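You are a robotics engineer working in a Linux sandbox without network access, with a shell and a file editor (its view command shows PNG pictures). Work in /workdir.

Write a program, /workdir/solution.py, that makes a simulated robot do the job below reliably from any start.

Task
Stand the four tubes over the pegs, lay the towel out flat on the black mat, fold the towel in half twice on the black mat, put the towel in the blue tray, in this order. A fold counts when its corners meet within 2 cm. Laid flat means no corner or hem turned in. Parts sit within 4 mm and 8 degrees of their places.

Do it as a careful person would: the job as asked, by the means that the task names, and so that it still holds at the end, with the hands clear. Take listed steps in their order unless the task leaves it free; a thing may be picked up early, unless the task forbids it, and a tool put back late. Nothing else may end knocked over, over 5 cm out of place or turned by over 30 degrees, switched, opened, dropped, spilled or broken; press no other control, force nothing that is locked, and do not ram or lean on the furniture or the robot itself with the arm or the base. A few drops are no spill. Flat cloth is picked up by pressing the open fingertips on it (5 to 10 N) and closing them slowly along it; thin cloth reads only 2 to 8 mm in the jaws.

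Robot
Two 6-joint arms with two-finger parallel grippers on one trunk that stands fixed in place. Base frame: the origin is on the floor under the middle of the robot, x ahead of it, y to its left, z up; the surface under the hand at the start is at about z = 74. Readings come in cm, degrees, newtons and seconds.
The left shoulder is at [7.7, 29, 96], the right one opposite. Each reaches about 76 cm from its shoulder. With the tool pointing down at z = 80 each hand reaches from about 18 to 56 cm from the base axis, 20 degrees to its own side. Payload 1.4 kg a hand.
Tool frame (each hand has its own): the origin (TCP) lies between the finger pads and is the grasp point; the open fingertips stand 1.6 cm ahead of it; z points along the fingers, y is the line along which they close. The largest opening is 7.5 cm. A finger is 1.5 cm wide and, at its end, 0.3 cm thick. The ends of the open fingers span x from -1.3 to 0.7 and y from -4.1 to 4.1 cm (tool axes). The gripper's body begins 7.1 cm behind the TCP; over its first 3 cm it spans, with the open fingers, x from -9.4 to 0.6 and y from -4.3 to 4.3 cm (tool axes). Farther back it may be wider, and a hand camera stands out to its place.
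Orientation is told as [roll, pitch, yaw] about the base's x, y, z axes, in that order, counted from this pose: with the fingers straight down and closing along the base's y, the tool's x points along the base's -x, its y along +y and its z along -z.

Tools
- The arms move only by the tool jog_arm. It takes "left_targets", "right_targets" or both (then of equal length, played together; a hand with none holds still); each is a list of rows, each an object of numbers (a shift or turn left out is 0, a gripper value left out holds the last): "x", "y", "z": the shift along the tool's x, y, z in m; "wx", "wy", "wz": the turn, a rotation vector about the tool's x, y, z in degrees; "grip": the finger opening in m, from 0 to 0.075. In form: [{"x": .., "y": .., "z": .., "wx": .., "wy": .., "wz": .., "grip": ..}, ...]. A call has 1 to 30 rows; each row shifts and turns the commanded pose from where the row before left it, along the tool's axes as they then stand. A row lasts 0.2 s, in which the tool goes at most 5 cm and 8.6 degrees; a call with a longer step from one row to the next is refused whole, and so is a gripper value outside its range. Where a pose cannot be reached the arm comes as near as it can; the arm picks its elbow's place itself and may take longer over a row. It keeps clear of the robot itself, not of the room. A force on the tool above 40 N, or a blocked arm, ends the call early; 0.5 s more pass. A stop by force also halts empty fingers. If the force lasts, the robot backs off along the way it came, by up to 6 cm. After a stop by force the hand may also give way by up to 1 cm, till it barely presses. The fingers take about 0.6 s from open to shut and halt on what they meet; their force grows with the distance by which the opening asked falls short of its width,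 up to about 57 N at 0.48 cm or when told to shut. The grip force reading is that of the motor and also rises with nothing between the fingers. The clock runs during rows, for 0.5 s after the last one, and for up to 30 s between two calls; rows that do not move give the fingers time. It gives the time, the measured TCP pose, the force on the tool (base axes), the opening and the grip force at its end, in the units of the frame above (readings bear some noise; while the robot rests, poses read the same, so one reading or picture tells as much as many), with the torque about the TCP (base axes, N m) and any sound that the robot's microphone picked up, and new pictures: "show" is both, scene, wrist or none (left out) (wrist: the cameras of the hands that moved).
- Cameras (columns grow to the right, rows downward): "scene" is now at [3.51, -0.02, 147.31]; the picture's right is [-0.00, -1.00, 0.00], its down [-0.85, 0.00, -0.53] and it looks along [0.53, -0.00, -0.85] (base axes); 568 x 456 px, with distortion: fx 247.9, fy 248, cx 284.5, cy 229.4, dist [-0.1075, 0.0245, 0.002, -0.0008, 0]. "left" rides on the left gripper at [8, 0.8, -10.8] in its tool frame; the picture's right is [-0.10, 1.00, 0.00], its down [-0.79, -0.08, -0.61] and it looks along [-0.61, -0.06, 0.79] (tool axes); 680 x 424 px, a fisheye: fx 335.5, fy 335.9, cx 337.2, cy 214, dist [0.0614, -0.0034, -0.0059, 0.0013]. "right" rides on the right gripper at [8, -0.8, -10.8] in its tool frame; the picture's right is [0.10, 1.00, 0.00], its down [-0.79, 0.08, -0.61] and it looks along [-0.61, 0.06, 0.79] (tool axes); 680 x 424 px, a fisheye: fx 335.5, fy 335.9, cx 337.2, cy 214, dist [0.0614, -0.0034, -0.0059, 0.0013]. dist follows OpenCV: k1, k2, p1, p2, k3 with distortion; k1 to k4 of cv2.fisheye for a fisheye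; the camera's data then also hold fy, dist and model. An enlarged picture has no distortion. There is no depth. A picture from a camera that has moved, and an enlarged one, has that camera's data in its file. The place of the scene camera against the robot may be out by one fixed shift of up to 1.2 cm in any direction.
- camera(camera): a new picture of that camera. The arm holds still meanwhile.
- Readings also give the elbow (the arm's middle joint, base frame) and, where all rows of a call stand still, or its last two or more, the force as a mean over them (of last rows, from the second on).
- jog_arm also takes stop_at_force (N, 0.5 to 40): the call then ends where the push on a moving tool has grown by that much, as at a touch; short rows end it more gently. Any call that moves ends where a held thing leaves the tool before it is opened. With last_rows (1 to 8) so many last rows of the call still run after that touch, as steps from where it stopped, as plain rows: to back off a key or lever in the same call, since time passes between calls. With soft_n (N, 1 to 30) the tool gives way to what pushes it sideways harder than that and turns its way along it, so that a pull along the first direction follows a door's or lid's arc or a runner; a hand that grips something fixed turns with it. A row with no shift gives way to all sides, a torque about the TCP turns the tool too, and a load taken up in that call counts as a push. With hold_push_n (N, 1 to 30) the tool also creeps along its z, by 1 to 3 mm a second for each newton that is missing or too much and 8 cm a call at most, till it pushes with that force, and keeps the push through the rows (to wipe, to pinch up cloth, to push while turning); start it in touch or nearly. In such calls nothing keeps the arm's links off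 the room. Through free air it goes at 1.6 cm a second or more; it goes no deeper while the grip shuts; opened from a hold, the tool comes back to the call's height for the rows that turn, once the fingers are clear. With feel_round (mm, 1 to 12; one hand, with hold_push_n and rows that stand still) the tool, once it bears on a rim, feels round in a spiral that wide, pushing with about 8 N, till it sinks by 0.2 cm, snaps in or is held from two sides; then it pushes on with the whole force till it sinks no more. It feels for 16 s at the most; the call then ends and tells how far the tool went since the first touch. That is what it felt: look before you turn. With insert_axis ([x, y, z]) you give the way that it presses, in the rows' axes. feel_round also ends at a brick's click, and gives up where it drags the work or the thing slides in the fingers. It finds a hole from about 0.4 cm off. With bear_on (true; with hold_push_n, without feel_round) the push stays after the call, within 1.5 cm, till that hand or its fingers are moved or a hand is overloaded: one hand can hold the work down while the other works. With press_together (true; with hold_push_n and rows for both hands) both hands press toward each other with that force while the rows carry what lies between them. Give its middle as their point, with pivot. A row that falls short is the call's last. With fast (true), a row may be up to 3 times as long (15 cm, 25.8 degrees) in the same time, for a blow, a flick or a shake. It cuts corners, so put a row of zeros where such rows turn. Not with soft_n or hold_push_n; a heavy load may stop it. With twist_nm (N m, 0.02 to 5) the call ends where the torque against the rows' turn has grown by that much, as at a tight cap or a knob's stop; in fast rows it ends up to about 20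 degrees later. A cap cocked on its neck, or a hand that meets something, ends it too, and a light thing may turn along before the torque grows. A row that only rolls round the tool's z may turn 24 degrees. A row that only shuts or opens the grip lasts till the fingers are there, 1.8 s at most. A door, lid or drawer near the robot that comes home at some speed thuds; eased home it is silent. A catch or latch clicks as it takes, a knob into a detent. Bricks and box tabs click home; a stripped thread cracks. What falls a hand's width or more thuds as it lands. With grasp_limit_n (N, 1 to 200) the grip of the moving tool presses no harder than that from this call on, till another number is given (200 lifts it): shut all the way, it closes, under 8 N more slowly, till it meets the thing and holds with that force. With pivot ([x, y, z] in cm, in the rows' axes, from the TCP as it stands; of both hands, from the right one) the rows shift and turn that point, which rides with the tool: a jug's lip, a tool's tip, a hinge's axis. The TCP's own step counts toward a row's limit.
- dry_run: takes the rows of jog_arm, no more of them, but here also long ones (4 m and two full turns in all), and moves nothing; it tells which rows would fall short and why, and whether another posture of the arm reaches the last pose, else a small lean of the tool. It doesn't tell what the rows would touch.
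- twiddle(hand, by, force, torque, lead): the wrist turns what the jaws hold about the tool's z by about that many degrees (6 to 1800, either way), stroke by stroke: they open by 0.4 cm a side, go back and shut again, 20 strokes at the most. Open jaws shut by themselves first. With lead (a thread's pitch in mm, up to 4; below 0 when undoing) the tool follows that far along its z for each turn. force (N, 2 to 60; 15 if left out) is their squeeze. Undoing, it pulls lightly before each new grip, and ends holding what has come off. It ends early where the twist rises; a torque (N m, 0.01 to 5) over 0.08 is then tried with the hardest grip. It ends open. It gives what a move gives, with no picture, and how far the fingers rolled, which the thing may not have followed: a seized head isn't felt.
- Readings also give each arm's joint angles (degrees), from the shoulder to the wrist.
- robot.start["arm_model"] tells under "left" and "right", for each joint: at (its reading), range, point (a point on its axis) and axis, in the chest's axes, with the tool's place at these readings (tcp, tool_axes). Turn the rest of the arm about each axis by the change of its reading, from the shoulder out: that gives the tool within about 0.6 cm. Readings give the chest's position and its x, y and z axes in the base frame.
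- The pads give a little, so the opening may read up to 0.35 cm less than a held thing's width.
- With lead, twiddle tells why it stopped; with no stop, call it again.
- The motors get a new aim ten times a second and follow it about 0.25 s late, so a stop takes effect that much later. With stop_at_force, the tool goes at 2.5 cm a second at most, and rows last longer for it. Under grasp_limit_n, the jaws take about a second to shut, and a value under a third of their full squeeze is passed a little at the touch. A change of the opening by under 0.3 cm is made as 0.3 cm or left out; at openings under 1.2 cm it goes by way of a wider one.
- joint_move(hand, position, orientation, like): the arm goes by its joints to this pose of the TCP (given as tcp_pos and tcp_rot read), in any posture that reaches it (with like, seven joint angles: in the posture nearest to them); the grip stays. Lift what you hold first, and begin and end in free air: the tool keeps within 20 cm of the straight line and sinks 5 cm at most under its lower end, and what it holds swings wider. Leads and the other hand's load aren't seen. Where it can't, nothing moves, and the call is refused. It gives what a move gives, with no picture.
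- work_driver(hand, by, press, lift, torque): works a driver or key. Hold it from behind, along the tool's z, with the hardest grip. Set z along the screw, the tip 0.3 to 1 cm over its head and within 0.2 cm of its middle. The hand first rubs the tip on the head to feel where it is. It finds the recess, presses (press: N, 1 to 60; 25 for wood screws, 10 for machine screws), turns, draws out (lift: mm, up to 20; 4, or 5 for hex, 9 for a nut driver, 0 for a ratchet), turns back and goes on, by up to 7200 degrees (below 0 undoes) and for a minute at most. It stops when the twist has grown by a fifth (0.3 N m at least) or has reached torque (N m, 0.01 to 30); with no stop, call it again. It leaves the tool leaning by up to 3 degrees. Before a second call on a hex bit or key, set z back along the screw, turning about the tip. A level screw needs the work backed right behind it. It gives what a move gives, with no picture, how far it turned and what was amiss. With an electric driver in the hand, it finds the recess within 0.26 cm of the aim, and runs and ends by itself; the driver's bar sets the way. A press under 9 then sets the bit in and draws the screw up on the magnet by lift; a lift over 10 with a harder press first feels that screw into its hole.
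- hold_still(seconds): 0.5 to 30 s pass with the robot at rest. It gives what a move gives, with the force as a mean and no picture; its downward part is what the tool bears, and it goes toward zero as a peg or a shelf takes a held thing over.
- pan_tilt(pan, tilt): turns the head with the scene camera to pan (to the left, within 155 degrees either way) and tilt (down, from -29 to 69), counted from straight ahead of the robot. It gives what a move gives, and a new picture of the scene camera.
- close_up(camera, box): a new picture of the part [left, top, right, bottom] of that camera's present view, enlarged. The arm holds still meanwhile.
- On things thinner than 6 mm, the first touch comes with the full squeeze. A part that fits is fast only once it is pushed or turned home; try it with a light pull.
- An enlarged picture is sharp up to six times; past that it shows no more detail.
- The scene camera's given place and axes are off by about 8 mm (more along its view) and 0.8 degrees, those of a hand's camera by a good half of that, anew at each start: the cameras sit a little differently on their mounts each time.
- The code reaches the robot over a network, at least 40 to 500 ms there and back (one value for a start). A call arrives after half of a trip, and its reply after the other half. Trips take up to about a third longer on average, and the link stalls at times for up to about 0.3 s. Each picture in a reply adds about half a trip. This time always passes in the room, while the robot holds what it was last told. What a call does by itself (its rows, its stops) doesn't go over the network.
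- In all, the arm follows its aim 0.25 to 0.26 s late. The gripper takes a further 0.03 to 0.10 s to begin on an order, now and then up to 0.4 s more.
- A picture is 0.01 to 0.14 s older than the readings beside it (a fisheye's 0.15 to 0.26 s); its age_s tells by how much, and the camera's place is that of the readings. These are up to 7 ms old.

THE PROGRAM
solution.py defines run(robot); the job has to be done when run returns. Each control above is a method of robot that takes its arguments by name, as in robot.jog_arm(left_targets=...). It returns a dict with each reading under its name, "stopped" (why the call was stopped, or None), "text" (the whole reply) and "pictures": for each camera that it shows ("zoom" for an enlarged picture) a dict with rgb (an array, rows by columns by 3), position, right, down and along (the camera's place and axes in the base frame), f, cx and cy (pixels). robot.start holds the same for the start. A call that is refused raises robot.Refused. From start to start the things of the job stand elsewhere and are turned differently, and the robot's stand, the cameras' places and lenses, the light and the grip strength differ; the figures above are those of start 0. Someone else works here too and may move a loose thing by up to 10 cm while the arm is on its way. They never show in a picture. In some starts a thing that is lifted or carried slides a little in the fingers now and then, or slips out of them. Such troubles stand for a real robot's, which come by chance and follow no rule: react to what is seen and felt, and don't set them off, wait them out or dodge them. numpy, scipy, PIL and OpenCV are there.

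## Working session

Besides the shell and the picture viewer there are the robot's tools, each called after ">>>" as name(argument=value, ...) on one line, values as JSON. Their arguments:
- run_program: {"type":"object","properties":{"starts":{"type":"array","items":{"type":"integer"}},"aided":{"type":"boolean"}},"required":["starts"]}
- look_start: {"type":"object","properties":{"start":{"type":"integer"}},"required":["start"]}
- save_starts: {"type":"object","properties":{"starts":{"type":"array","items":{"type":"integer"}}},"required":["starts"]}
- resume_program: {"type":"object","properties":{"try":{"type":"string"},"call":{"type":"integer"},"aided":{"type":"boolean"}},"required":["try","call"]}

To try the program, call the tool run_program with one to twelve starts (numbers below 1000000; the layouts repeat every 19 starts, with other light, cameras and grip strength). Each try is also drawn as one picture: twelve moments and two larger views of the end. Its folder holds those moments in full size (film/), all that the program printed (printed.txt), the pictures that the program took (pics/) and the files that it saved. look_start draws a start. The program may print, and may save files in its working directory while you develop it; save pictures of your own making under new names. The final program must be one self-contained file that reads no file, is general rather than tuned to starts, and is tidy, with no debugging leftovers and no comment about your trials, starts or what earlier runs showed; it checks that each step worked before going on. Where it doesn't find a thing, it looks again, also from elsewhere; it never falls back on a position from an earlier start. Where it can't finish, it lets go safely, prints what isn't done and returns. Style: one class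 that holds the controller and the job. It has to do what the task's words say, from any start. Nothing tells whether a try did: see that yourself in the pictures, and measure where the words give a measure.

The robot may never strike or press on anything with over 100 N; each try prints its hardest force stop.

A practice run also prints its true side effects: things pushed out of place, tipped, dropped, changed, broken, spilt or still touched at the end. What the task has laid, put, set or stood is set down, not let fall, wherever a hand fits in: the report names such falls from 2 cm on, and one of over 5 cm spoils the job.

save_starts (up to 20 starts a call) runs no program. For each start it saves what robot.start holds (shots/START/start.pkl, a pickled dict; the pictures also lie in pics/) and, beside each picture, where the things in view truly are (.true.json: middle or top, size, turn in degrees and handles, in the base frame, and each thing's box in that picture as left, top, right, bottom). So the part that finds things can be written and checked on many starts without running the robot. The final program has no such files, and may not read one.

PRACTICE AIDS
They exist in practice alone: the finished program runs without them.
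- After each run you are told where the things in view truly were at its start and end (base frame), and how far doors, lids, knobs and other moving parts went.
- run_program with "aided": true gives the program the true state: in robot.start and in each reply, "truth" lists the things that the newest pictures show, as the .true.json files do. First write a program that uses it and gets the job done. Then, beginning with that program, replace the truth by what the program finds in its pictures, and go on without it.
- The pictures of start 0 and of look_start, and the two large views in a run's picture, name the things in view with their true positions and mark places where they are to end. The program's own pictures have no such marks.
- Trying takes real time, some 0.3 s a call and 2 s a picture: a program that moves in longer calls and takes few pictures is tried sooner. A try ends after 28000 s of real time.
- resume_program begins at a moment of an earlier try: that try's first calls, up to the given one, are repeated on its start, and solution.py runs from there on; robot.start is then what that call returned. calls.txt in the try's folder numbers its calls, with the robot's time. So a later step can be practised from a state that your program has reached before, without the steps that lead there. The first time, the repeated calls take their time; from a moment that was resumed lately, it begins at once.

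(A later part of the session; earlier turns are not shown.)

```bash
cd /workdir; ls; ls src dev runs; cat src/a_head.py src/b_geom.py
```

```text
dev
pics
runs
shots
solution.py
src
start0
dev:
base.py
build.sh
e1.py
e2.py
e3.py
e4.py
e5.py
e6.py
kin0.py
loc.pkl
mixin.py
mont.py
off.py
t1.py
t2.py
t_cal.py
t_ik.py
t_k.py
t_loc.py
t_ov.py
t_pick_cal.py
util.py

runs:
002_start1
003_start1
004_start1
005_start1
006_start1
007_start1
008_start1
008_start3
008_start6
009_start1
009_start3
009_start6
010_start1

src:
a_head.py
b_geom.py
c_motion.py
d_cam.py
"""Stand four tubes over the pegs, spread the towel, fold it twice and put it in the tray.

Lengths are in cm and angles in degrees.  A pose is (position, 3 x 3 axes) of a hand's TCP.
"""
import itertools

import cv2
import numpy as np
from scipy import ndimage
from scipy.optimize import least_squares
from scipy.spatial.transform import Rotation

HANDS = ("left", "right")
UP = np.array([0.0, 0.0, 1.0])
FINGERS_DOWN = np.diag([-1.0, 1.0, -1.0])

# The arm, with the joints in the order: yaw, shoulder, elbow, wrist pitch, wrist side, roll.
ARM_BASE = {"left": np.array([6.0, 30.0, 96.0]), "right": np.array([6.0, -30.0, 96.0])}
SHOULDER, UPPER_ARM, FOREARM, WRIST, HAND = 2.0, 26.4, (24.5, 6.0), 7.4, (4.4, 16.63)
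JOINT_LOW = np.array([-140.0, -88.0, 15.0, -88.0, -88.0, -118.0])
JOINT_HIGH = np.array([140.0, 118.0, 175.0, 88.0, 88.0, 118.0])
FRICTION = np.array([0.35, 1.3, 0.9, 0.75, 0.9, 0.8])  # how far a moving joint trails its aim
SAG = np.array([0.0, 0.2, 0.0, 0.1, 0.0, 0.0])
LAG = np.array([0.0, 0.0, 0.0, 0.7, 0.5, 0.5])  # in rows: the wrist follows later than the arm
STIFFNESS = np.array([80.0, 80.0, 80.0, 10.0, 10.0, 10.0])  # N m / rad
FINGERTIP = np.array([0.0, 0.0, 1.6])
# What the hand hides of its own camera's picture, and how unsure the calibrated figures are.
OWN_HAND = np.array([[60, 424], [85, 310], [165, 200], [235, 148], [280, 148], [275, 315],
                     [395, 315], [395, 148], [450, 148], [520, 200], [600, 310], [620, 424]])
ARM_DOUBT = np.r_[2, 2, 2, 3, 3, 3, 0.5, 0.5, 0.4, 0.4, 0.4, 0.8, 0.8, 0.8, 0.3, 0.3, 0.3, 0.4, 0.4, 0.4]
SCENE_DOUBT = np.r_[1.0, 1.0, 1.2, 0.8, 0.8, 0.8]
# Postures over the mat for calibrating: ahead, outward, height; heading inward, lean, tip inward.
CALIBRATION = ((-19, 18, 20, -20, 10, 30), (-7, 12, 11, -20, -30, 10), (-5, 1, 11, -30, -20, 10),
               (-8, 6, 11, -50, 20, 30), (6, 7, 11, 0, 20, 0), (-16, -2, 20, 30, 10, 0),
               (3, 17, 14, 110, 20, -10), (-17, 16, 14, 70, -20, -10))

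TABLE_Z, MAT_Z = 74.0, 74.3


class Unfinished(Exception):
    """A step could not be done."""


class Job:
    """The controller and the job."""

    def __init__(self, robot):
        self.robot = robot
        self.now = dict(robot.start)
        self.arm_error = {hand: np.zeros(len(ARM_DOUBT)) for hand in HANDS}
        self.scene_error = np.zeros(6)
        self.sightings = []
        self.mat = None  # x, y, yaw, half depth, half width
        self.sent, self.goal, self.lead = {}, {}, {}

    # ------------------------------------------------------------------ geometry

    @staticmethod
    def turn(vector):
        """Rotation matrix of a rotation vector."""
        return cv2.Rodrigues(np.radians(np.asarray(vector, float)))[0]

    @staticmethod
    def turn_between(a, b):
        """Rotation vector, in the axes a, that leads from the axes a to the axes b."""
        return Rotation.from_matrix(a.T @ b).as_rotvec(degrees=True)

    @staticmethod
    def unit(v):
        v = np.asarray(v, float)
        return v / (np.linalg.norm(v, axis=-1, keepdims=True) + 1e-12)

    @staticmethod
    def heading(v):
        return float(np.degrees(np.arctan2(v[1], v[0])))

    @staticmethod
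    def level(heading):
        """Level unit vector with this heading."""
        return np.array([np.cos(np.radians(heading)), np.sin(np.radians(heading)), 0.0])

    def axes(self, heading=0.0, lean=0.0, side=0.0):
        """Tool axes: the fingers lean from straight down toward the heading, then to its left."""
        return (self.turn([0, 0, heading]) @ self.turn([0, -lean, 0])
                @ self.turn([side, 0, 0]) @ FINGERS_DOWN)

    def chain(self, hand, q):
        """Nominal pose at the joint angles q, and each joint's point and axis."""
        links = (([0, 0, 0], [0, 0, 1], q[0]), ([SHOULDER, 0, 0], [0, 1, 0], q[1]),
                 ([0, 0, UPPER_ARM], [0, 1, 0], q[2] - 90),
                 ([FOREARM[0], 0, FOREARM[1]], [0, 1, 0], q[3] - 90),
                 ([0, 0, -WRIST], [1, 0, 0], q[4]), ([0, 0, 0], [0, 0, -1], q[5]))
        p, frame, points, spins = ARM_BASE[hand], np.eye(3), [], []
        for offset, axis, angle in links:
            p = p + frame @ offset
            points.append(p)
            spins.append(frame @ axis)
            frame = frame @ self.turn(np.multiply(axis, angle))
        frame = frame @ FINGERS_DOWN
        return (p + frame @ [HAND[0], 0, HAND[1]], frame), np.array(points), np.array(spins)

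    def solve(self, hand, pose):
        """Nominal joint angles for a pose; out of reach the elbow comes out under its limit."""
        p, frame = pose
        w = p - frame @ [HAND[0], 0, HAND[1]] - ARM_BASE[hand]
        yaw = self.heading(w)
        frame = self.turn([0, 0, -yaw]) @ frame
        side, pitch = np.arcsin(np.clip(frame[1, 2], -1, 1)), np.arctan2(frame[0, 2], -frame[2, 2])
        r = np.hypot(w[0], w[1]) - SHOULDER - WRIST * np.sin(pitch)
        h = w[2] + WRIST * np.cos(pitch)
        fore = np.hypot(*FOREARM)
        c = (r * r + h * h - UPPER_ARM ** 2 - fore ** 2) / (2 * UPPER_ARM * fore)
        bend = np.arccos(np.clip(c, -1, 1))
        shoulder = np.arctan2(r, h) - np.arctan2(fore * np.sin(bend), UPPER_ARM + fore * np.cos(bend))
        elbow = bend + np.arctan2(FOREARM[1], FOREARM[0])
        shoulder, elbow, pitch, side = np.degrees([shoulder, elbow, pitch, side])
        roll = self.heading(self.axes(0, pitch, side).T @ frame[:, 0])
        beyond = 100 * max(c - 1, 0)
        return np.array([yaw, shoulder, elbow - beyond, 180 - pitch - shoulder - elbow, side, roll])

    @staticmethod
    def joint_errors(q, error):
        """True less read joint angles: fixed offsets, and the bending under the arm's weight."""
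        upper, fore = np.sin(np.radians(q[1])), np.sin(np.radians(q[1] + q[2] - 14))
        return error[:6] + [0, error[6] * (upper + fore), error[7] * fore, 0, 0, 0]

    def true_pose(self, hand, q, error=None):
        """Where the hand really is when its joints read q."""
        error = self.arm_error[hand] if error is None else error
        p, frame = self.chain(hand, q + self.joint_errors(q, error))[0]
        tilt = self.turn(error[11:14])
        return ARM_BASE[hand] + error[8:11] + tilt @ (p - ARM_BASE[hand]), tilt @ frame

    def joints_for(self, hand, pose):
        """The joint readings at which the hand really has this pose."""
        error = self.arm_error[hand]
        tilt = self.turn(error[11:14]).T
        q = self.solve(hand, (ARM_BASE[hand] + tilt @ (pose[0] - ARM_BASE[hand] - error[8:11]),
                              tilt @ pose[1]))
        return q - self.joint_errors(q, error)

    def room(self, hand, *poses):
        """How far the joints stay from their limits at these poses; below zero: out of reach."""
        q = np.array([self.joints_for(hand, pose) for pose in poses])
        return min((q - JOINT_LOW).min(), (JOINT_HIGH - q).min())

    def joints(self, hand):
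        q = np.delete(np.array(self.now[hand + "_joint angles"], float), 2) - [0, 0, 0, 0, 90, 0]
        return q * ([-1, 1, 1, 1, 1, -1] if hand == "left" else [1, 1, 1, 1, -1, 1])

    def pose(self, hand):
        return self.true_pose(hand, self.joints(hand))

    def aim(self, hand):
        """The pose that the hand was last sent to."""
        return self.true_pose(hand, self.goal[hand])

    def bearing(self, hand, point):
        return self.heading(point[:2] - ARM_BASE[hand][:2])
```

```bash
cd /workdir; cat src/c_motion.py src/d_cam.py
```

```text
    # -------------------------------------------------------------------- motion

    def call(self, tool, **arguments):
        reply = getattr(self.robot, tool)(**arguments)
        self.now.update(reply)
        return reply

    def swing(self, hand, pose):
        """Go to a pose in free air by the robot's own joint move, which also fixes its aim."""
        q = self.joints_for(hand, pose)
        p, frame = self.chain(hand, q)[0]
        angles = Rotation.from_matrix(frame @ FINGERS_DOWN).as_euler("xyz", degrees=True)
        reply = self.call("joint_move", hand=hand, position=p.tolist(), orientation=angles.tolist())
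        self.sent[hand], self.goal[hand], self.lead[hand] = q, q, np.zeros(6)
        if reply["stopped"]:
            self.halted(hand)

    def halted(self, hand):
        """After a stop the robot aims at the place where it stands."""
        self.sent[hand] = self.goal[hand] = self.joints(hand)
        self.lead[hand] = np.zeros(6)

    def send(self, aims, grips=None):
        """Play joint aims (hand: list) and openings (hand: list or number); False if stopped."""
        rows = {hand: [] for hand in aims}
        for i in range(len(next(iter(aims.values())))):
            for parts in itertools.count(1):
                steps = {hand: self.rows_to(hand, aims[hand][i], parts) for hand in aims}
                if all(np.linalg.norm(s[:3]) < 0.0495 and np.linalg.norm(s[3:]) < 8.5
                       for hand in aims for s in steps[hand]):
                    break
            for hand in aims:
                rows[hand] += [dict(zip(("x", "y", "z", "wx", "wy", "wz"), s.tolist())) for s in steps[hand]]
                self.sent[hand] = aims[hand][i]
                if grips and hand in grips:
                    openings = np.atleast_1d(grips[hand])
                    rows[hand][-1]["grip"] = float(openings[min(i, len(openings) - 1)]) / 100
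        for i in range(0, len(next(iter(rows.values()))), 30):
            reply = self.call("jog_arm", **{hand + "_targets": rows[hand][i:i + 30] for hand in aims})
            if reply["stopped"]:
                for hand in aims:
                    self.halted(hand)
                return False
        return True

    def rows_to(self, hand, q, parts):
        poses = [self.chain(hand, between)[0] for between in np.linspace(self.sent[hand], q, parts + 1)]
        return [np.r_[a[1].T @ (b[0] - a[0]) / 100, self.turn_between(a[1], b[1])]
                for a, b in zip(poses, poses[1:])]

    def follow(self, paths, grips=None):
        """Follow paths of joint angles, each joint's aim leading it by its friction and its lag."""
        aims = {hand: [] for hand in paths}
        for hand, path in paths.items():
            for q in np.clip([*path, path[-1]], JOINT_LOW + 1, JOINT_HIGH - 1):
                change, self.goal[hand] = q - self.goal[hand], q
                self.lead[hand] = np.clip(self.lead[hand] + 6 * change, -FRICTION, FRICTION)
                ahead = np.clip(LAG * change, -6, 6)
                aims[hand].append(np.clip(q + self.lead[hand] + ahead - SAG, JOINT_LOW, JOINT_HIGH))
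        return self.send(aims, grips)

    def line(self, a, b, count):
        turn = self.turn_between(a[1], b[1])
        return [(a[0] + (b[0] - a[0]) * s, a[1] @ self.turn(turn * s))
                for s in np.arange(1, count + 1) / count]

    def glide(self, ways, step=3.5, grips=None):
        """Move hands together in straight lines through their lists of poses."""
        at = {hand: self.aim(hand) for hand in ways}
        paths = {hand: [] for hand in ways}
        for poses in zip(*ways.values()):
            to = dict(zip(ways, poses))
            count = int(np.ceil(max(max(np.linalg.norm(to[hand][0] - at[hand][0]) / step, 1e-3,
                                        np.linalg.norm(self.turn_between(at[hand][1], to[hand][1])) / 7.5)
                                    for hand in ways)))
            for hand in ways:
                paths[hand] += [self.joints_for(hand, pose) for pose in self.line(at[hand], to[hand], count)]
            at = to
        return self.follow(paths, grips)

    def move(self, hand, *poses, step=3.5, grip=None):
        return self.glide({hand: poses}, step, None if grip is None else {hand: grip})

    def sweep(self, poses, grip=None):
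        """Move hands (hand: pose) through free air, evenly in their joints."""
        to = {hand: self.joints_for(hand, pose) for hand, pose in poses.items()}
        count = max(int(np.abs(to[hand] - self.goal[hand]).max() / 20) + 1 for hand in to)
        paths = {hand: np.linspace(self.goal[hand], to[hand], count + 1)[1:] for hand in to}
        return self.follow(paths, None if grip is None else dict.fromkeys(to, grip))

    def settle(self, *hands, within=0.2, tries=4):
        """Nudge the joints that friction has left short, till the hands are where they were sent."""
        for _ in range(tries):
            aims = {}
            for hand in hands:
                (p, frame), (goal, goal_frame) = self.pose(hand), self.aim(hand)
                if max(np.linalg.norm(p - goal), np.linalg.norm(self.turn_between(frame, goal_frame)) / 6) < within:
                    continue
                short, lead = self.goal[hand] - self.joints(hand), self.lead[hand]
                pushing = short * lead > 0
                nudged = np.where(pushing, np.sign(short) * np.maximum(np.abs(lead + short), 0.8 * FRICTION),
                                  0.8 * FRICTION * np.sign(short))
                self.lead[hand] = np.clip(np.where(np.abs(short) > within / 2, nudged, lead),
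                                          -2.5 * FRICTION, 2.5 * FRICTION)
                aims[hand] = [np.clip(self.goal[hand] + self.lead[hand] - SAG, JOINT_LOW, JOINT_HIGH)]
            if not aims or not self.send(aims):
                return

    def pushing(self, hand, force):
        """The joint aim with which the hand, at its goal, pushes with a force (N) at the fingertips."""
        (p, frame), points, spins = self.chain(hand, self.goal[hand])
        torque = np.cross(spins, p + frame @ FINGERTIP - points) @ force / 100
        return self.goal[hand] + self.lead[hand] - SAG + np.degrees(torque / STIFFNESS)

    def grip(self, openings):
        """Open or shut fingers (hand: opening) while the hands stand."""
        return self.send({hand: [self.sent[hand]] for hand in openings}, openings)

    def parked(self, hand):
        return ARM_BASE[hand] + [11, -2 if hand == "left" else -3, 0], self.axes(0 if hand == "left" else -10)

    def park(self, *hands):
        self.sweep({hand: self.parked(hand) for hand in hands})

    # ------------------------------------------------------------------- cameras

    def look(self, camera, box=None):
        """A new picture, whole or of a box, with the camera's calibrated place."""
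        if box is None:
            picture = self.call("camera", camera=camera)["pictures"][camera]
        else:
            picture = self.call("close_up", camera=camera, box=[int(v) for v in box])["pictures"]["zoom"]
        told = (np.array(picture["position"]), np.column_stack([picture[k] for k in ("right", "down", "along")]))
        view = dict(picture, camera=camera, told=told, joints=None if camera == "scene" else self.joints(camera))
        view["place"] = self.camera_place(view, self.scene_error if camera == "scene" else self.arm_error[camera])
        return view

    def camera_place(self, view, error):
        p, frame = view["told"]
        if view["camera"] != "scene":
            read, read_frame = self.chain(view["camera"], view["joints"])[0]
            true, true_frame = self.true_pose(view["camera"], view["joints"], error)
            shift = true_frame @ read_frame.T
            p, frame = true + shift @ (p - read), shift @ frame
        return p + frame @ error[-6:-3], frame @ self.turn(error[-3:])

    @staticmethod
    def project(view, points):
        """Pixels of points."""
        local = (np.asarray(points, float) - view["place"][0]) @ view["place"][1]
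        x, y, z = np.moveaxis(local, -1, 0)
        k, model = view.get("dist"), view.get("model")
        if model == "fisheye":
            r = np.hypot(x, y) + 1e-9
            angle = np.arctan2(r, z)
            scale = angle * np.polyval([*k[::-1], 1], angle ** 2) / r
            x, y = x * scale, y * scale
        else:
            x, y = x / np.maximum(z, 1e-3), y / np.maximum(z, 1e-3)
        if model == "radial":
            r2 = x * x + y * y
            scale = np.polyval([k[4], k[1], k[0], 1], r2)
            x, y = (x * scale + 2 * k[2] * x * y + k[3] * (r2 + 2 * x * x),
                    y * scale + k[2] * (r2 + 2 * y * y) + 2 * k[3] * x * y)
        return np.stack([view["cx"] + view["f"] * x, view["cy"] + view.get("fy", view["f"]) * y], -1)

    def rays(self, view, pixels):
        """Directions of pixels, in the camera's own axes."""
        flat = np.asarray(pixels, float).reshape(-1, 1, 2)
        matrix = np.array([[view["f"], 0, view["cx"]], [0, view.get("fy", view["f"]), view["cy"]], [0, 0, 1.0]])
        undo = cv2.fisheye.undistortPoints if view.get("model") == "fisheye" else cv2.undistortPoints
        xy = undo(flat, matrix, np.array(view.get("dist", np.zeros(5)), float)).reshape(np.shape(pixels))
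        return self.unit(np.concatenate([xy, np.ones_like(xy[..., :1])], -1))

    def at_height(self, view, pixels, z):
        """The points at the height z that pixels show."""
        p, frame = view["place"]
        d = self.rays(view, pixels) @ frame.T
        return p + d * ((z - p[2]) / np.minimum(d[..., 2], -1e-3))[..., None]

    def close_look(self, view, points):
        """An enlarged picture, from the camera of a whole view, that takes in the points."""
        height, width = view["rgb"].shape[:2]
        pixels = self.project(view, points)
        middle = (pixels.min(0) + pixels.max(0)) / 2
        half = np.maximum(np.ptp(pixels, axis=0) / 2, 30)
        low, high = np.maximum(middle - half, 0), np.minimum(middle + half, [width, height])
        return self.look(view["camera"], [*low, *high])

    @staticmethod
    def tints(rgb, blur=1.0):
        """Brightness, and the log ratios of green to red and of green to blue."""
        r, g, b = np.moveaxis(cv2.GaussianBlur(rgb.astype(np.float32), (0, 0), blur) + 4, -1, 0)
        return g, np.log(g / r), np.log(g / b)

    def table_and_grey(self, rgb):
        light, over_red, over_blue = self.tints(rgb)
        green = over_red + over_blue
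        table = (green > 0.24) & (over_red > 0.07) & (over_blue > 0.02)
        grey = (np.abs(green) < 0.16) & (np.abs(over_red - over_blue) < 0.3) & (light < 125)
        return ndimage.binary_opening(table), ndimage.binary_opening(grey)

    # --------------------------------------------------------------- calibration

    def mat_corners(self, mat=None, grow=0.0):
        x, y, yaw, depth, width = self.mat if mat is None else mat
        signs = np.array([[1, -1, 0], [1, 1, 0], [-1, 1, 0], [-1, -1, 0]])
        return [x, y, MAT_Z] + (signs * [depth + grow, width + grow, 0]) @ self.turn([0, 0, yaw]).T

    def find_mat(self, view):
        """The mat is the largest dark patch that the table's green surrounds."""
        table, grey = self.table_and_grey(view["rgb"])
        outline = np.zeros(table.shape, np.uint8)
        cv2.fillConvexPoly(outline, cv2.convexHull(np.argwhere(self.largest(table))[:, ::-1].copy()), 1)
        patch = self.largest(ndimage.binary_opening(grey & (outline > 0), iterations=4))
        if patch.sum() < 2000:
            return None
        points = self.at_height(view, np.argwhere(patch)[:, ::-1], MAT_Z)[:, :2].astype(np.float32)
        (x, y), size, yaw = cv2.minAreaRect(points)
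        quarters = int(round(yaw / 90))
        return np.array([x, y, yaw - 90 * quarters, *np.roll(size, quarters) / 2])

    @staticmethod
    def largest(mask):
        labels, count = ndimage.label(mask)
        return labels == 1 + np.argmax(np.bincount(labels.ravel())[1:]) if count else mask

    def mat_edges(self, view):
        """Rays to the mat's edges in a picture, as a list of (edge's number, rays)."""
        table, grey = self.table_and_grey(view["rgb"])
        green = self.tints(view["rgb"])[0]
        slope = np.stack([cv2.Sobel(green, cv2.CV_32F, 1, 0), cv2.Sobel(green, cv2.CV_32F, 0, 1)], -1) / 8
        steep = np.linalg.norm(slope, axis=-1)
        usable = np.pad(np.ones(np.subtract(steep.shape, 14), np.uint8), 7)
        if view.get("model") == "fisheye":
            cv2.fillPoly(usable, [OWN_HAND], 0)
        rows, columns = np.nonzero(usable & (steep > 2))
        across = np.round(5 * self.unit(slope[rows, columns])).astype(int)
        between = table[rows + across[:, 1], columns + across[:, 0]] & grey[rows - across[:, 1], columns - across[:, 0]]
        rows, columns = rows[between], columns[between]
        if len(rows) < 50:
            return []
        pixels, out, here = np.c_[columns, rows], self.unit(slope[rows, columns]), steep[rows, columns]
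        before, after = (ndimage.map_coordinates(steep, (pixels + s * out).T[::-1], order=1) for s in (-1, 1))
        crest = (here > before) & (here >= after)
        pixels = (pixels + out * (0.5 * (before - after) / (before - 2 * here + after - 1e-6))[:, None])[crest]
        rays, outer = self.rays(view, pixels), self.rays(view, pixels + out[crest])
        corners = (self.mat_corners() - view["place"][0]) @ view["place"][1]
        inward = self.unit(np.cross(np.roll(corners, -1, 0), corners))
        within = (rays @ inward.T > -0.17).all(1)
        found, dice = [], np.random.default_rng(0)
        for edge, normal in enumerate(inward):
            mine = rays[within & (np.abs(rays @ normal) < 0.17) & (self.unit(outer - rays) @ normal < -0.85)]
            if len(mine) < 40:
                continue
            planes = self.unit(np.cross(*mine[dice.integers(len(mine), size=(2, 150))]))
            hits = (np.abs(planes @ mine.T) * view["f"] < 0.7) & (np.abs(planes @ normal) > 0.98)[:, None]
            mine = mine[hits[hits.sum(1).argmax()]]
            if len(mine) >= 40:
                _, along, plane = np.linalg.svd(mine, full_matrices=False)[2]
                ends = mine[np.argsort(mine @ along)[[len(mine) // 8, -len(mine) // 8]]]
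                found.append((edge, ends - np.outer(ends @ plane, plane)))
        return found

    def sight_mat(self, view):
        edges = self.mat_edges(view)
        self.sightings.append(({k: view[k] for k in ("camera", "told", "joints")}, edges))
        return len(edges)

    def adjust(self):
        """Fit the mat and the errors of arms and cameras to all sightings of the mat's edges."""
        size = len(ARM_DOUBT)
        doubt = np.r_[ARM_DOUBT, ARM_DOUBT, SCENE_DOUBT]

        def split(x):
            return {"left": x[:size], "right": x[size:2 * size], "scene": x[2 * size:-5]}, x[-5:]

        def misses(x):
            errors, mat = split(x)
            corners, out = self.mat_corners(mat), []
            for view, edges in self.sightings:
                p, frame = self.camera_place(view, errors[view["camera"]])
                sides = np.roll(corners, -1, 0) - corners
                facing = np.cross(sides, p - corners)[:, 2:] < 0  # there the mat's foot is seen
                normals = self.unit(np.cross(corners - facing * UP * (MAT_Z - TABLE_Z) - p, sides)) @ frame
                noise = 0.0005 if view["camera"] == "scene" else 0.004
                out += [rays @ normals[edge] / noise for edge, rays in edges]
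            out = np.concatenate(out)
            return np.r_[out / (1 + (out / 3) ** 2) ** 0.25, x[:-5] / doubt, (mat - self.mat) / 5]

        start = np.r_[self.arm_error["left"], self.arm_error["right"], self.scene_error, self.mat]
        errors, self.mat = split(least_squares(misses, start, method="lm", ftol=1e-4).x)
        self.scene_error = errors.pop("scene")
        self.arm_error = errors

    def calibrate(self):
        """Show the mat to every camera from several postures and fit the robot's errors to it."""
        for hand in HANDS:
            self.swing(hand, self.parked(hand))
        for pan in (0, 10, -10):
            self.call("pan_tilt", pan=pan, tilt=58)
            self.call("hold_still", seconds=0.5)
            self.overview = self.look("scene")
            self.mat = self.find_mat(self.overview)
            if self.mat is not None:
                break
        else:
            raise Unfinished("the mat was not found")
        self.sight_mat(self.close_look(self.overview, self.mat_corners(grow=3)))
        for hand, side in zip(HANDS, (1, -1)):
            for dx, dy, z, heading, lean, tip in CALIBRATION:
                p = np.array([self.mat[0] + dx, self.mat[1] + side * dy, TABLE_Z + z])
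                pose = p, self.axes(-side * heading, lean, -side * tip)
                if self.room(hand, pose) > 2:
                    self.sweep({hand: pose}, grip=7.5)
                    self.call("hold_still", seconds=0.5)
                    self.sight_mat(self.look(hand))
            self.park(hand)
        self.adjust()
        self.overview["place"] = self.camera_place(self.overview, self.scene_error)
```

```bash
cd /workdir; cat dev/build.sh dev/mixin.py dev/off.py dev/e5.py dev/e6.py dev/mont.py
```

```text
#!/bin/bash
# usage: build.sh experiment.py
cd /workdir; cat src/*.py dev/mixin.py $1 > solution.py; python3 -m py_compile solution.py; rm -rf __pycache__

import pickle, time, sys, os
np.set_printoptions(precision=2, suppress=True, linewidth=200)
class Dev(Job):
    def __init__(self, robot):
        super().__init__(robot); self.calls = 0; self.t0 = time.time(); self.logf = open('log.txt', 'w'); self.nview = 0
        os.makedirs('v', exist_ok=True)
    def log(self, *a):
        print(f"[{self.calls} t={self.now.get('t')} rt={time.time()-self.t0:.0f}]", *a, file=self.logf, flush=True)
    def call(self, tool, **kw):
        r = super().call(tool, **kw); self.calls += 1
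        known = ('left_', 'right_', 'chest', 'head pan', 'left joints', 'right joints')
        odd = {k: v for k, v in r.items() if not k.startswith(known) and k not in ('t', 'text', 'pictures', 'truth', 'taken', 'stops so far') and v}
        if odd: self.log('ODD', tool, odd)
        return r
    def look(self, camera, box=None):
        v = super().look(camera, box); self.nview += 1
        d = {k: x for k, x in v.items() if k != 'rgb'}; d['truth'] = self.now.get('truth'); d['mat'] = self.mat
        d['hands'] = {h: self.pose(h) for h in HANDS}; d['widths'] = {h: self.now.get(h + '_width') for h in HANDS}
        name = f'v/{self.calls:04d}_{camera}' + ('' if box is None else '_z')
        pickle.dump(d, open(name + '.pkl', 'wb')); cv2.imwrite(name + '.png', v['rgb'][:, :, ::-1]); v['name'] = name
        return v
    def say(self, h, tag=''):
        p, R = self.pose(h); g, G = self.aim(h)
        self.log(tag, h, 'p', p, 'tip', p + R @ FINGERTIP, 'err', p - g, 'dq', self.joints(h) - self.goal[h], 'F', np.array(self.now[h + '_contact_force']), 'w', self.now[h + '_width'], 'g', self.now[h + '_gripper_force'])
    def save(self, name):
        d = {k: v for k, v in self.__dict__.items() if k not in ('robot', 'logf', 't0')}
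        pickle.dump(d, open(f'state_{name}.pkl', 'wb')); self.log('SAVED', name)
    def restore(self, run, name):
        self.__dict__.update(pickle.load(open(f'/workdir/runs/{run}/state_{name}.pkl', 'rb')))
        self.now.update(self.robot.start)
    def truth(self, name):
        return [t for t in (self.now.get('truth') or []) if t['name'] == name]
import sys,glob,json,os,pickle; sys.path.insert(0,'/workdir/dev'); os.chdir('/workdir')
from mont import mont
exec(''.join(open(f).read() for f in sorted(glob.glob('src/*.py'))))
np.set_printoptions(precision=2, suppress=True, linewidth=200)
class R_: start={}
def job(run=None,name='cal'):
    j=Job(R_())
    if run: j.__dict__.update(pickle.load(open(f'runs/{run}/state_{name}.pkl','rb')))
    return j
def view(f):
    f=f[:-4] if f.endswith(('.png','.pkl')) else f
    v=pickle.load(open(f+'.pkl','rb')); v['rgb']=cv2.imread(f+'.png')[:,:,::-1].copy(); v['name']=f; return v
def truth(i):
    d={}
    for c in ['scene','left','right']:
        for o in json.load(open(f'/workdir/shots/{i%19}/pics/000_{c}.true.json'))['things']:
            o=dict(o);o.pop('box',None); d[json.dumps(o)]=o
    T={}
    for o in d.values(): T.setdefault(o['name'],[]).append(o)
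    return T
def bgr(v): return v['rgb'][:,:,::-1].copy()
def ip(p): return tuple(int(round(float(x))) for x in p)
def run(robot):
    j=Dev(robot); T=j.truth('black mat')[0]
    j.calibrate(); j.log('mat',j.mat,T); j.log([len(e) for v,e in j.sightings])
    for h in HANDS: j.log(h,j.arm_error[h])
    j.log(j.scene_error); j.save('cal')
    rng=np.random.default_rng(3)
    for h,s in (('left',1),('right',-1)):
        k=0
        while k<5:
            p=np.array([j.mat[0]+rng.uniform(-14,8),j.mat[1]+s*rng.uniform(-3,12),84])
            R=j.axes(j.bearing(h,p)+rng.uniform(-60,60),rng.uniform(0,25))
            if j.room(h,(p,R),(p-[0,0,9],R))<5: continue
            k+=1
            j.sweep({h:(p,R)},grip=3); j.say(h,'sweep'); j.settle(h); j.say(h,'settle'); v=j.look(h)
            p=p-R@FINGERTIP; p[2]=MAT_Z+1.0-(R@FINGERTIP)[2]
            j.move(h,(p,R),step=2.5); j.say(h,' down'); j.settle(h); j.say(h,' settle'); v=j.look(h)
            j.move(h,(p-[0,0,1],R),step=1); j.say(h,' touch')
            for f in (3,6,10):
                j.send({h:[j.pushing(h,-f*UP)]*2}); j.say(h,f' push{f}')
            v=j.look(h)
            j.move(h,(p+[0,0,8],R)); j.say(h,' up')
        j.park(h)
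def run(robot):
    j=Dev(robot); h='right'; j.swing('left',j.parked('left')); j.swing(h,(np.array([35,-25,90.]),j.axes(0,10)))
    rng=np.random.default_rng(0); out=[]
    a=j.chain(h,j.sent[h])[0]
    while len(out)<450:
        p=np.array([rng.uniform(12,48),rng.uniform(-42,8),rng.choice([74,76,80,rng.uniform(80,120)])])
        R=j.axes(rng.uniform(-120,150),rng.uniform(-45,80),rng.uniform(-40,40))
        if j.room(h,(p,R))<1: continue
        if min(j.room(h,x) for x in j.line(a,(p,R),10))<1: continue
        s=np.r_[a[1].T@(p-a[0])/100,j.turn_between(a[1],R)]
        try: r=robot.dry_run(right_targets=[dict(zip(("x","y","z","wx","wy","wz"),s.tolist()))])['text']
        except robot.Refused as e: r='REF '+str(e)
        out.append((p,R,r))
    pickle.dump(out,open('dry.pkl','wb'))
import sys,cv2,numpy as np,os
# usage: mont.py out cols width files...
def mont(out,cols,w,files,label=True):
    ims=[]
    for f in files:
        im=cv2.imread(f) if isinstance(f,str) else f
        im=cv2.resize(im,(w,int(im.shape[0]*w/im.shape[1])),interpolation=cv2.INTER_AREA if w<im.shape[1] else cv2.INTER_CUBIC)
        if label and isinstance(f,str):
            parts=f.split('/'); t=(parts[1].replace('_start',':')+' ' if parts[0]=='runs' else '')+parts[-1][:-4]
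            cv2.putText(im,t,(3,13),0,0.42,(0,0,0),3);cv2.putText(im,t,(3,13),0,0.42,(0,255,255),1)
        ims.append(im)
    rows=[]
    for i in range(0,len(ims),cols):
        r=ims[i:i+cols];h=max(x.shape[0] for x in r)
        row=np.zeros((h,w*cols,3),np.uint8)
        for j,x in enumerate(r): row[:x.shape[0],j*w:(j+1)*w]=x
        rows.append(row)
    cv2.imwrite(out,np.vstack(rows))
if __name__=='__main__':
    mont(sys.argv[1],int(sys.argv[2]),int(sys.argv[3]),sys.argv[4:])
```

View /workdir/start0/pics/000_scene.png

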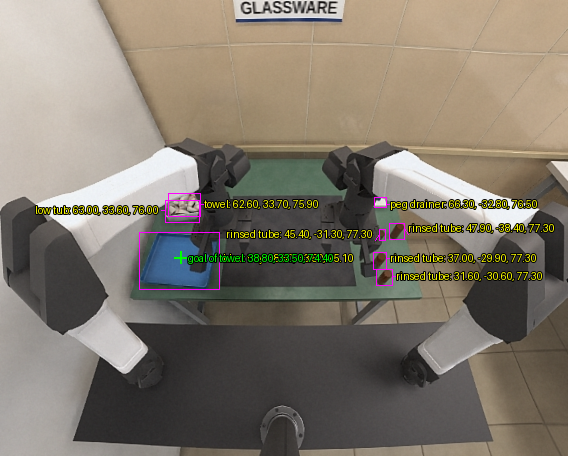

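```bash
cd /workdir; ls start0 start0/pics; cat dev/t2.py; cat shots/0/pics/000_scene.true.json | head -c 3000; ls runs/006_start1 runs/006_start1/pics runs/006_start1/film
```

```text
start0:
pics

start0/pics:
000_left.json
000_left.png
000_right.json
000_right.png
000_scene.json
000_scene.png
from off import *
import re,collections
j=job(); D=pickle.load(open('runs/010_start1/dry.pkl','rb'))
print(collections.Counter(re.sub(r'[-\d.]+','#',r)[:170] for p,R,r in D).most_common(8))
for p,R,r in D:
    if 'body' in r or 'itself' in r or 'other' in r:
        q=j.solve('right',(p,R)); print(p.round(),'q',q.round(),'cam',(p+R@[8,-.8,-10.8]).round(),'W',(p-R@[4.4,0,16.6]).round(),re.findall(r'short by ([\d.]+)',r))
{"time_s": 0.0, "things": [{"name": "peg drainer", "centre": [66.3, -32.8, 76.5], "size": [11.5, 11.5, 5.0], "yaw": 90.0, "tilt": 0, "foot_top_z": [74.0, 79.0], "box": [374, 197, 386, 207]}, {"name": "rinsed tube", "centre": [45.4, -31.3, 77.3], "size": [2.7, 2.7, 6.5], "yaw": -108.0, "tilt": 0, "foot_top_z": [74.0, 80.5], "box": [379, 229, 385, 240]}, {"name": "rinsed tube", "centre": [31.6, -30.6, 77.3], "size": [2.7, 2.7, 6.5], "yaw": 51.0, "tilt": 0, "foot_top_z": [74.0, 80.5], "box": [376, 269, 392, 285]}, {"name": "rinsed tube", "centre": [37.0, -29.9, 77.3], "size": [2.7, 2.7, 6.5], "yaw": -127.0, "tilt": 0, "foot_top_z": [74.0, 80.5], "box": [373, 252, 386, 269]}, {"name": "rinsed tube", "centre": [47.9, -38.4, 77.3], "size": [2.7, 2.7, 6.5], "yaw": 74.0, "tilt": 0, "foot_top_z": [74.0, 80.5], "box": [389, 223, 404, 239]}, {"name": "towel", "centre": [62.6, 33.7, 75.9], "corners": [[58.4, 24.4, 74.5], [71.7, 26.0, 74.5], [68.9, 42.9, 74.8], [54.9, 41.1, 74.9]], "top_z": 78.7, "own_corners": [[57.6, 38.6, 77.2], [58.4, 24.4, 74.5], [71.7, 26.0, 74.5], [68.9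, 42.9, 74.8]], "lies_open": 0.31, "box": [168, 193, 200, 216]}, {"name": "black mat", "top": [48.0, -1.5, 74.3], "size": [41.6, 35.6], "yaw": -90.0}, {"name": "tray", "top": [38.8, 33.5, 74.4], "size": [21.4, 17.4], "yaw": -94.0}, {"name": "blue tray", "centre": [38.8, 33.5, 75.1], "size": [22.0, 18.0, 2.2], "yaw": -94.0, "tilt": 0, "foot_top_z": [74.0, 76.2], "box": [139, 232, 219, 289]}, {"name": "low tub", "centre": [63.0, 33.6, 76.0], "size": [19.0, 16.0, 4.0], "yaw": -82.0, "tilt": 0, "foot_top_z": [74.0, 78.0], "box": [165, 200, 199, 222]}]}runs/006_start1:
calls.txt
film
film.png
pics
printed.txt
solution.py

runs/006_start1/film:
00_0s.png
01_11s.png
02_11s.png
03_14s.png
04_17s.png
05_17s.png
06_22s.png
07_22s.png
08_28s.png
09_28s.png
10_28s.png
11_29s.png

runs/006_start1/pics:
000_left.json
000_left.png
000_right.json
000_right.png
000_scene.json
000_scene.png
004_left.json
004_left.png
004_scene.json
004_scene.png
005_left.json
005_left.png
005_scene.json
005_scene.png
006_left.json
006_left.png
006_scene.json
006_scene.png
007_zoom.json
007_zoom.png
009_scene.json
009_scene.png
014_scene.json
014_scene.png
015_zoom.json
015_zoom.png
```

```bash
cd /workdir; python3 dev/mont.py pics/m.png 3 560 runs/006_start1/pics/004_left.png runs/006_start1/pics/005_left.png runs/006_start1/pics/007_zoom.png runs/006_start1/pics/009_scene.png runs/006_start1/pics/015_zoom.png runs/006_start1/film/07_22s.png; cat runs/006_start1/calls.txt | cut -c1-200
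```

```text
1 1.3 s joint_move
2 2.8 s jog_arm
3 4.2 s jog_arm
4 11.5 s jog_arm
5 14.3 s jog_arm
6 17.3 s jog_arm
7 18.1 s close_up
8 20.1 s jog_arm
9 22.5 s jog_arm
10 24.3 s jog_arm
11 25.4 s jog_arm
12 27.7 s joint_move
13 28.1 s camera
14 28.6 s close_up
```

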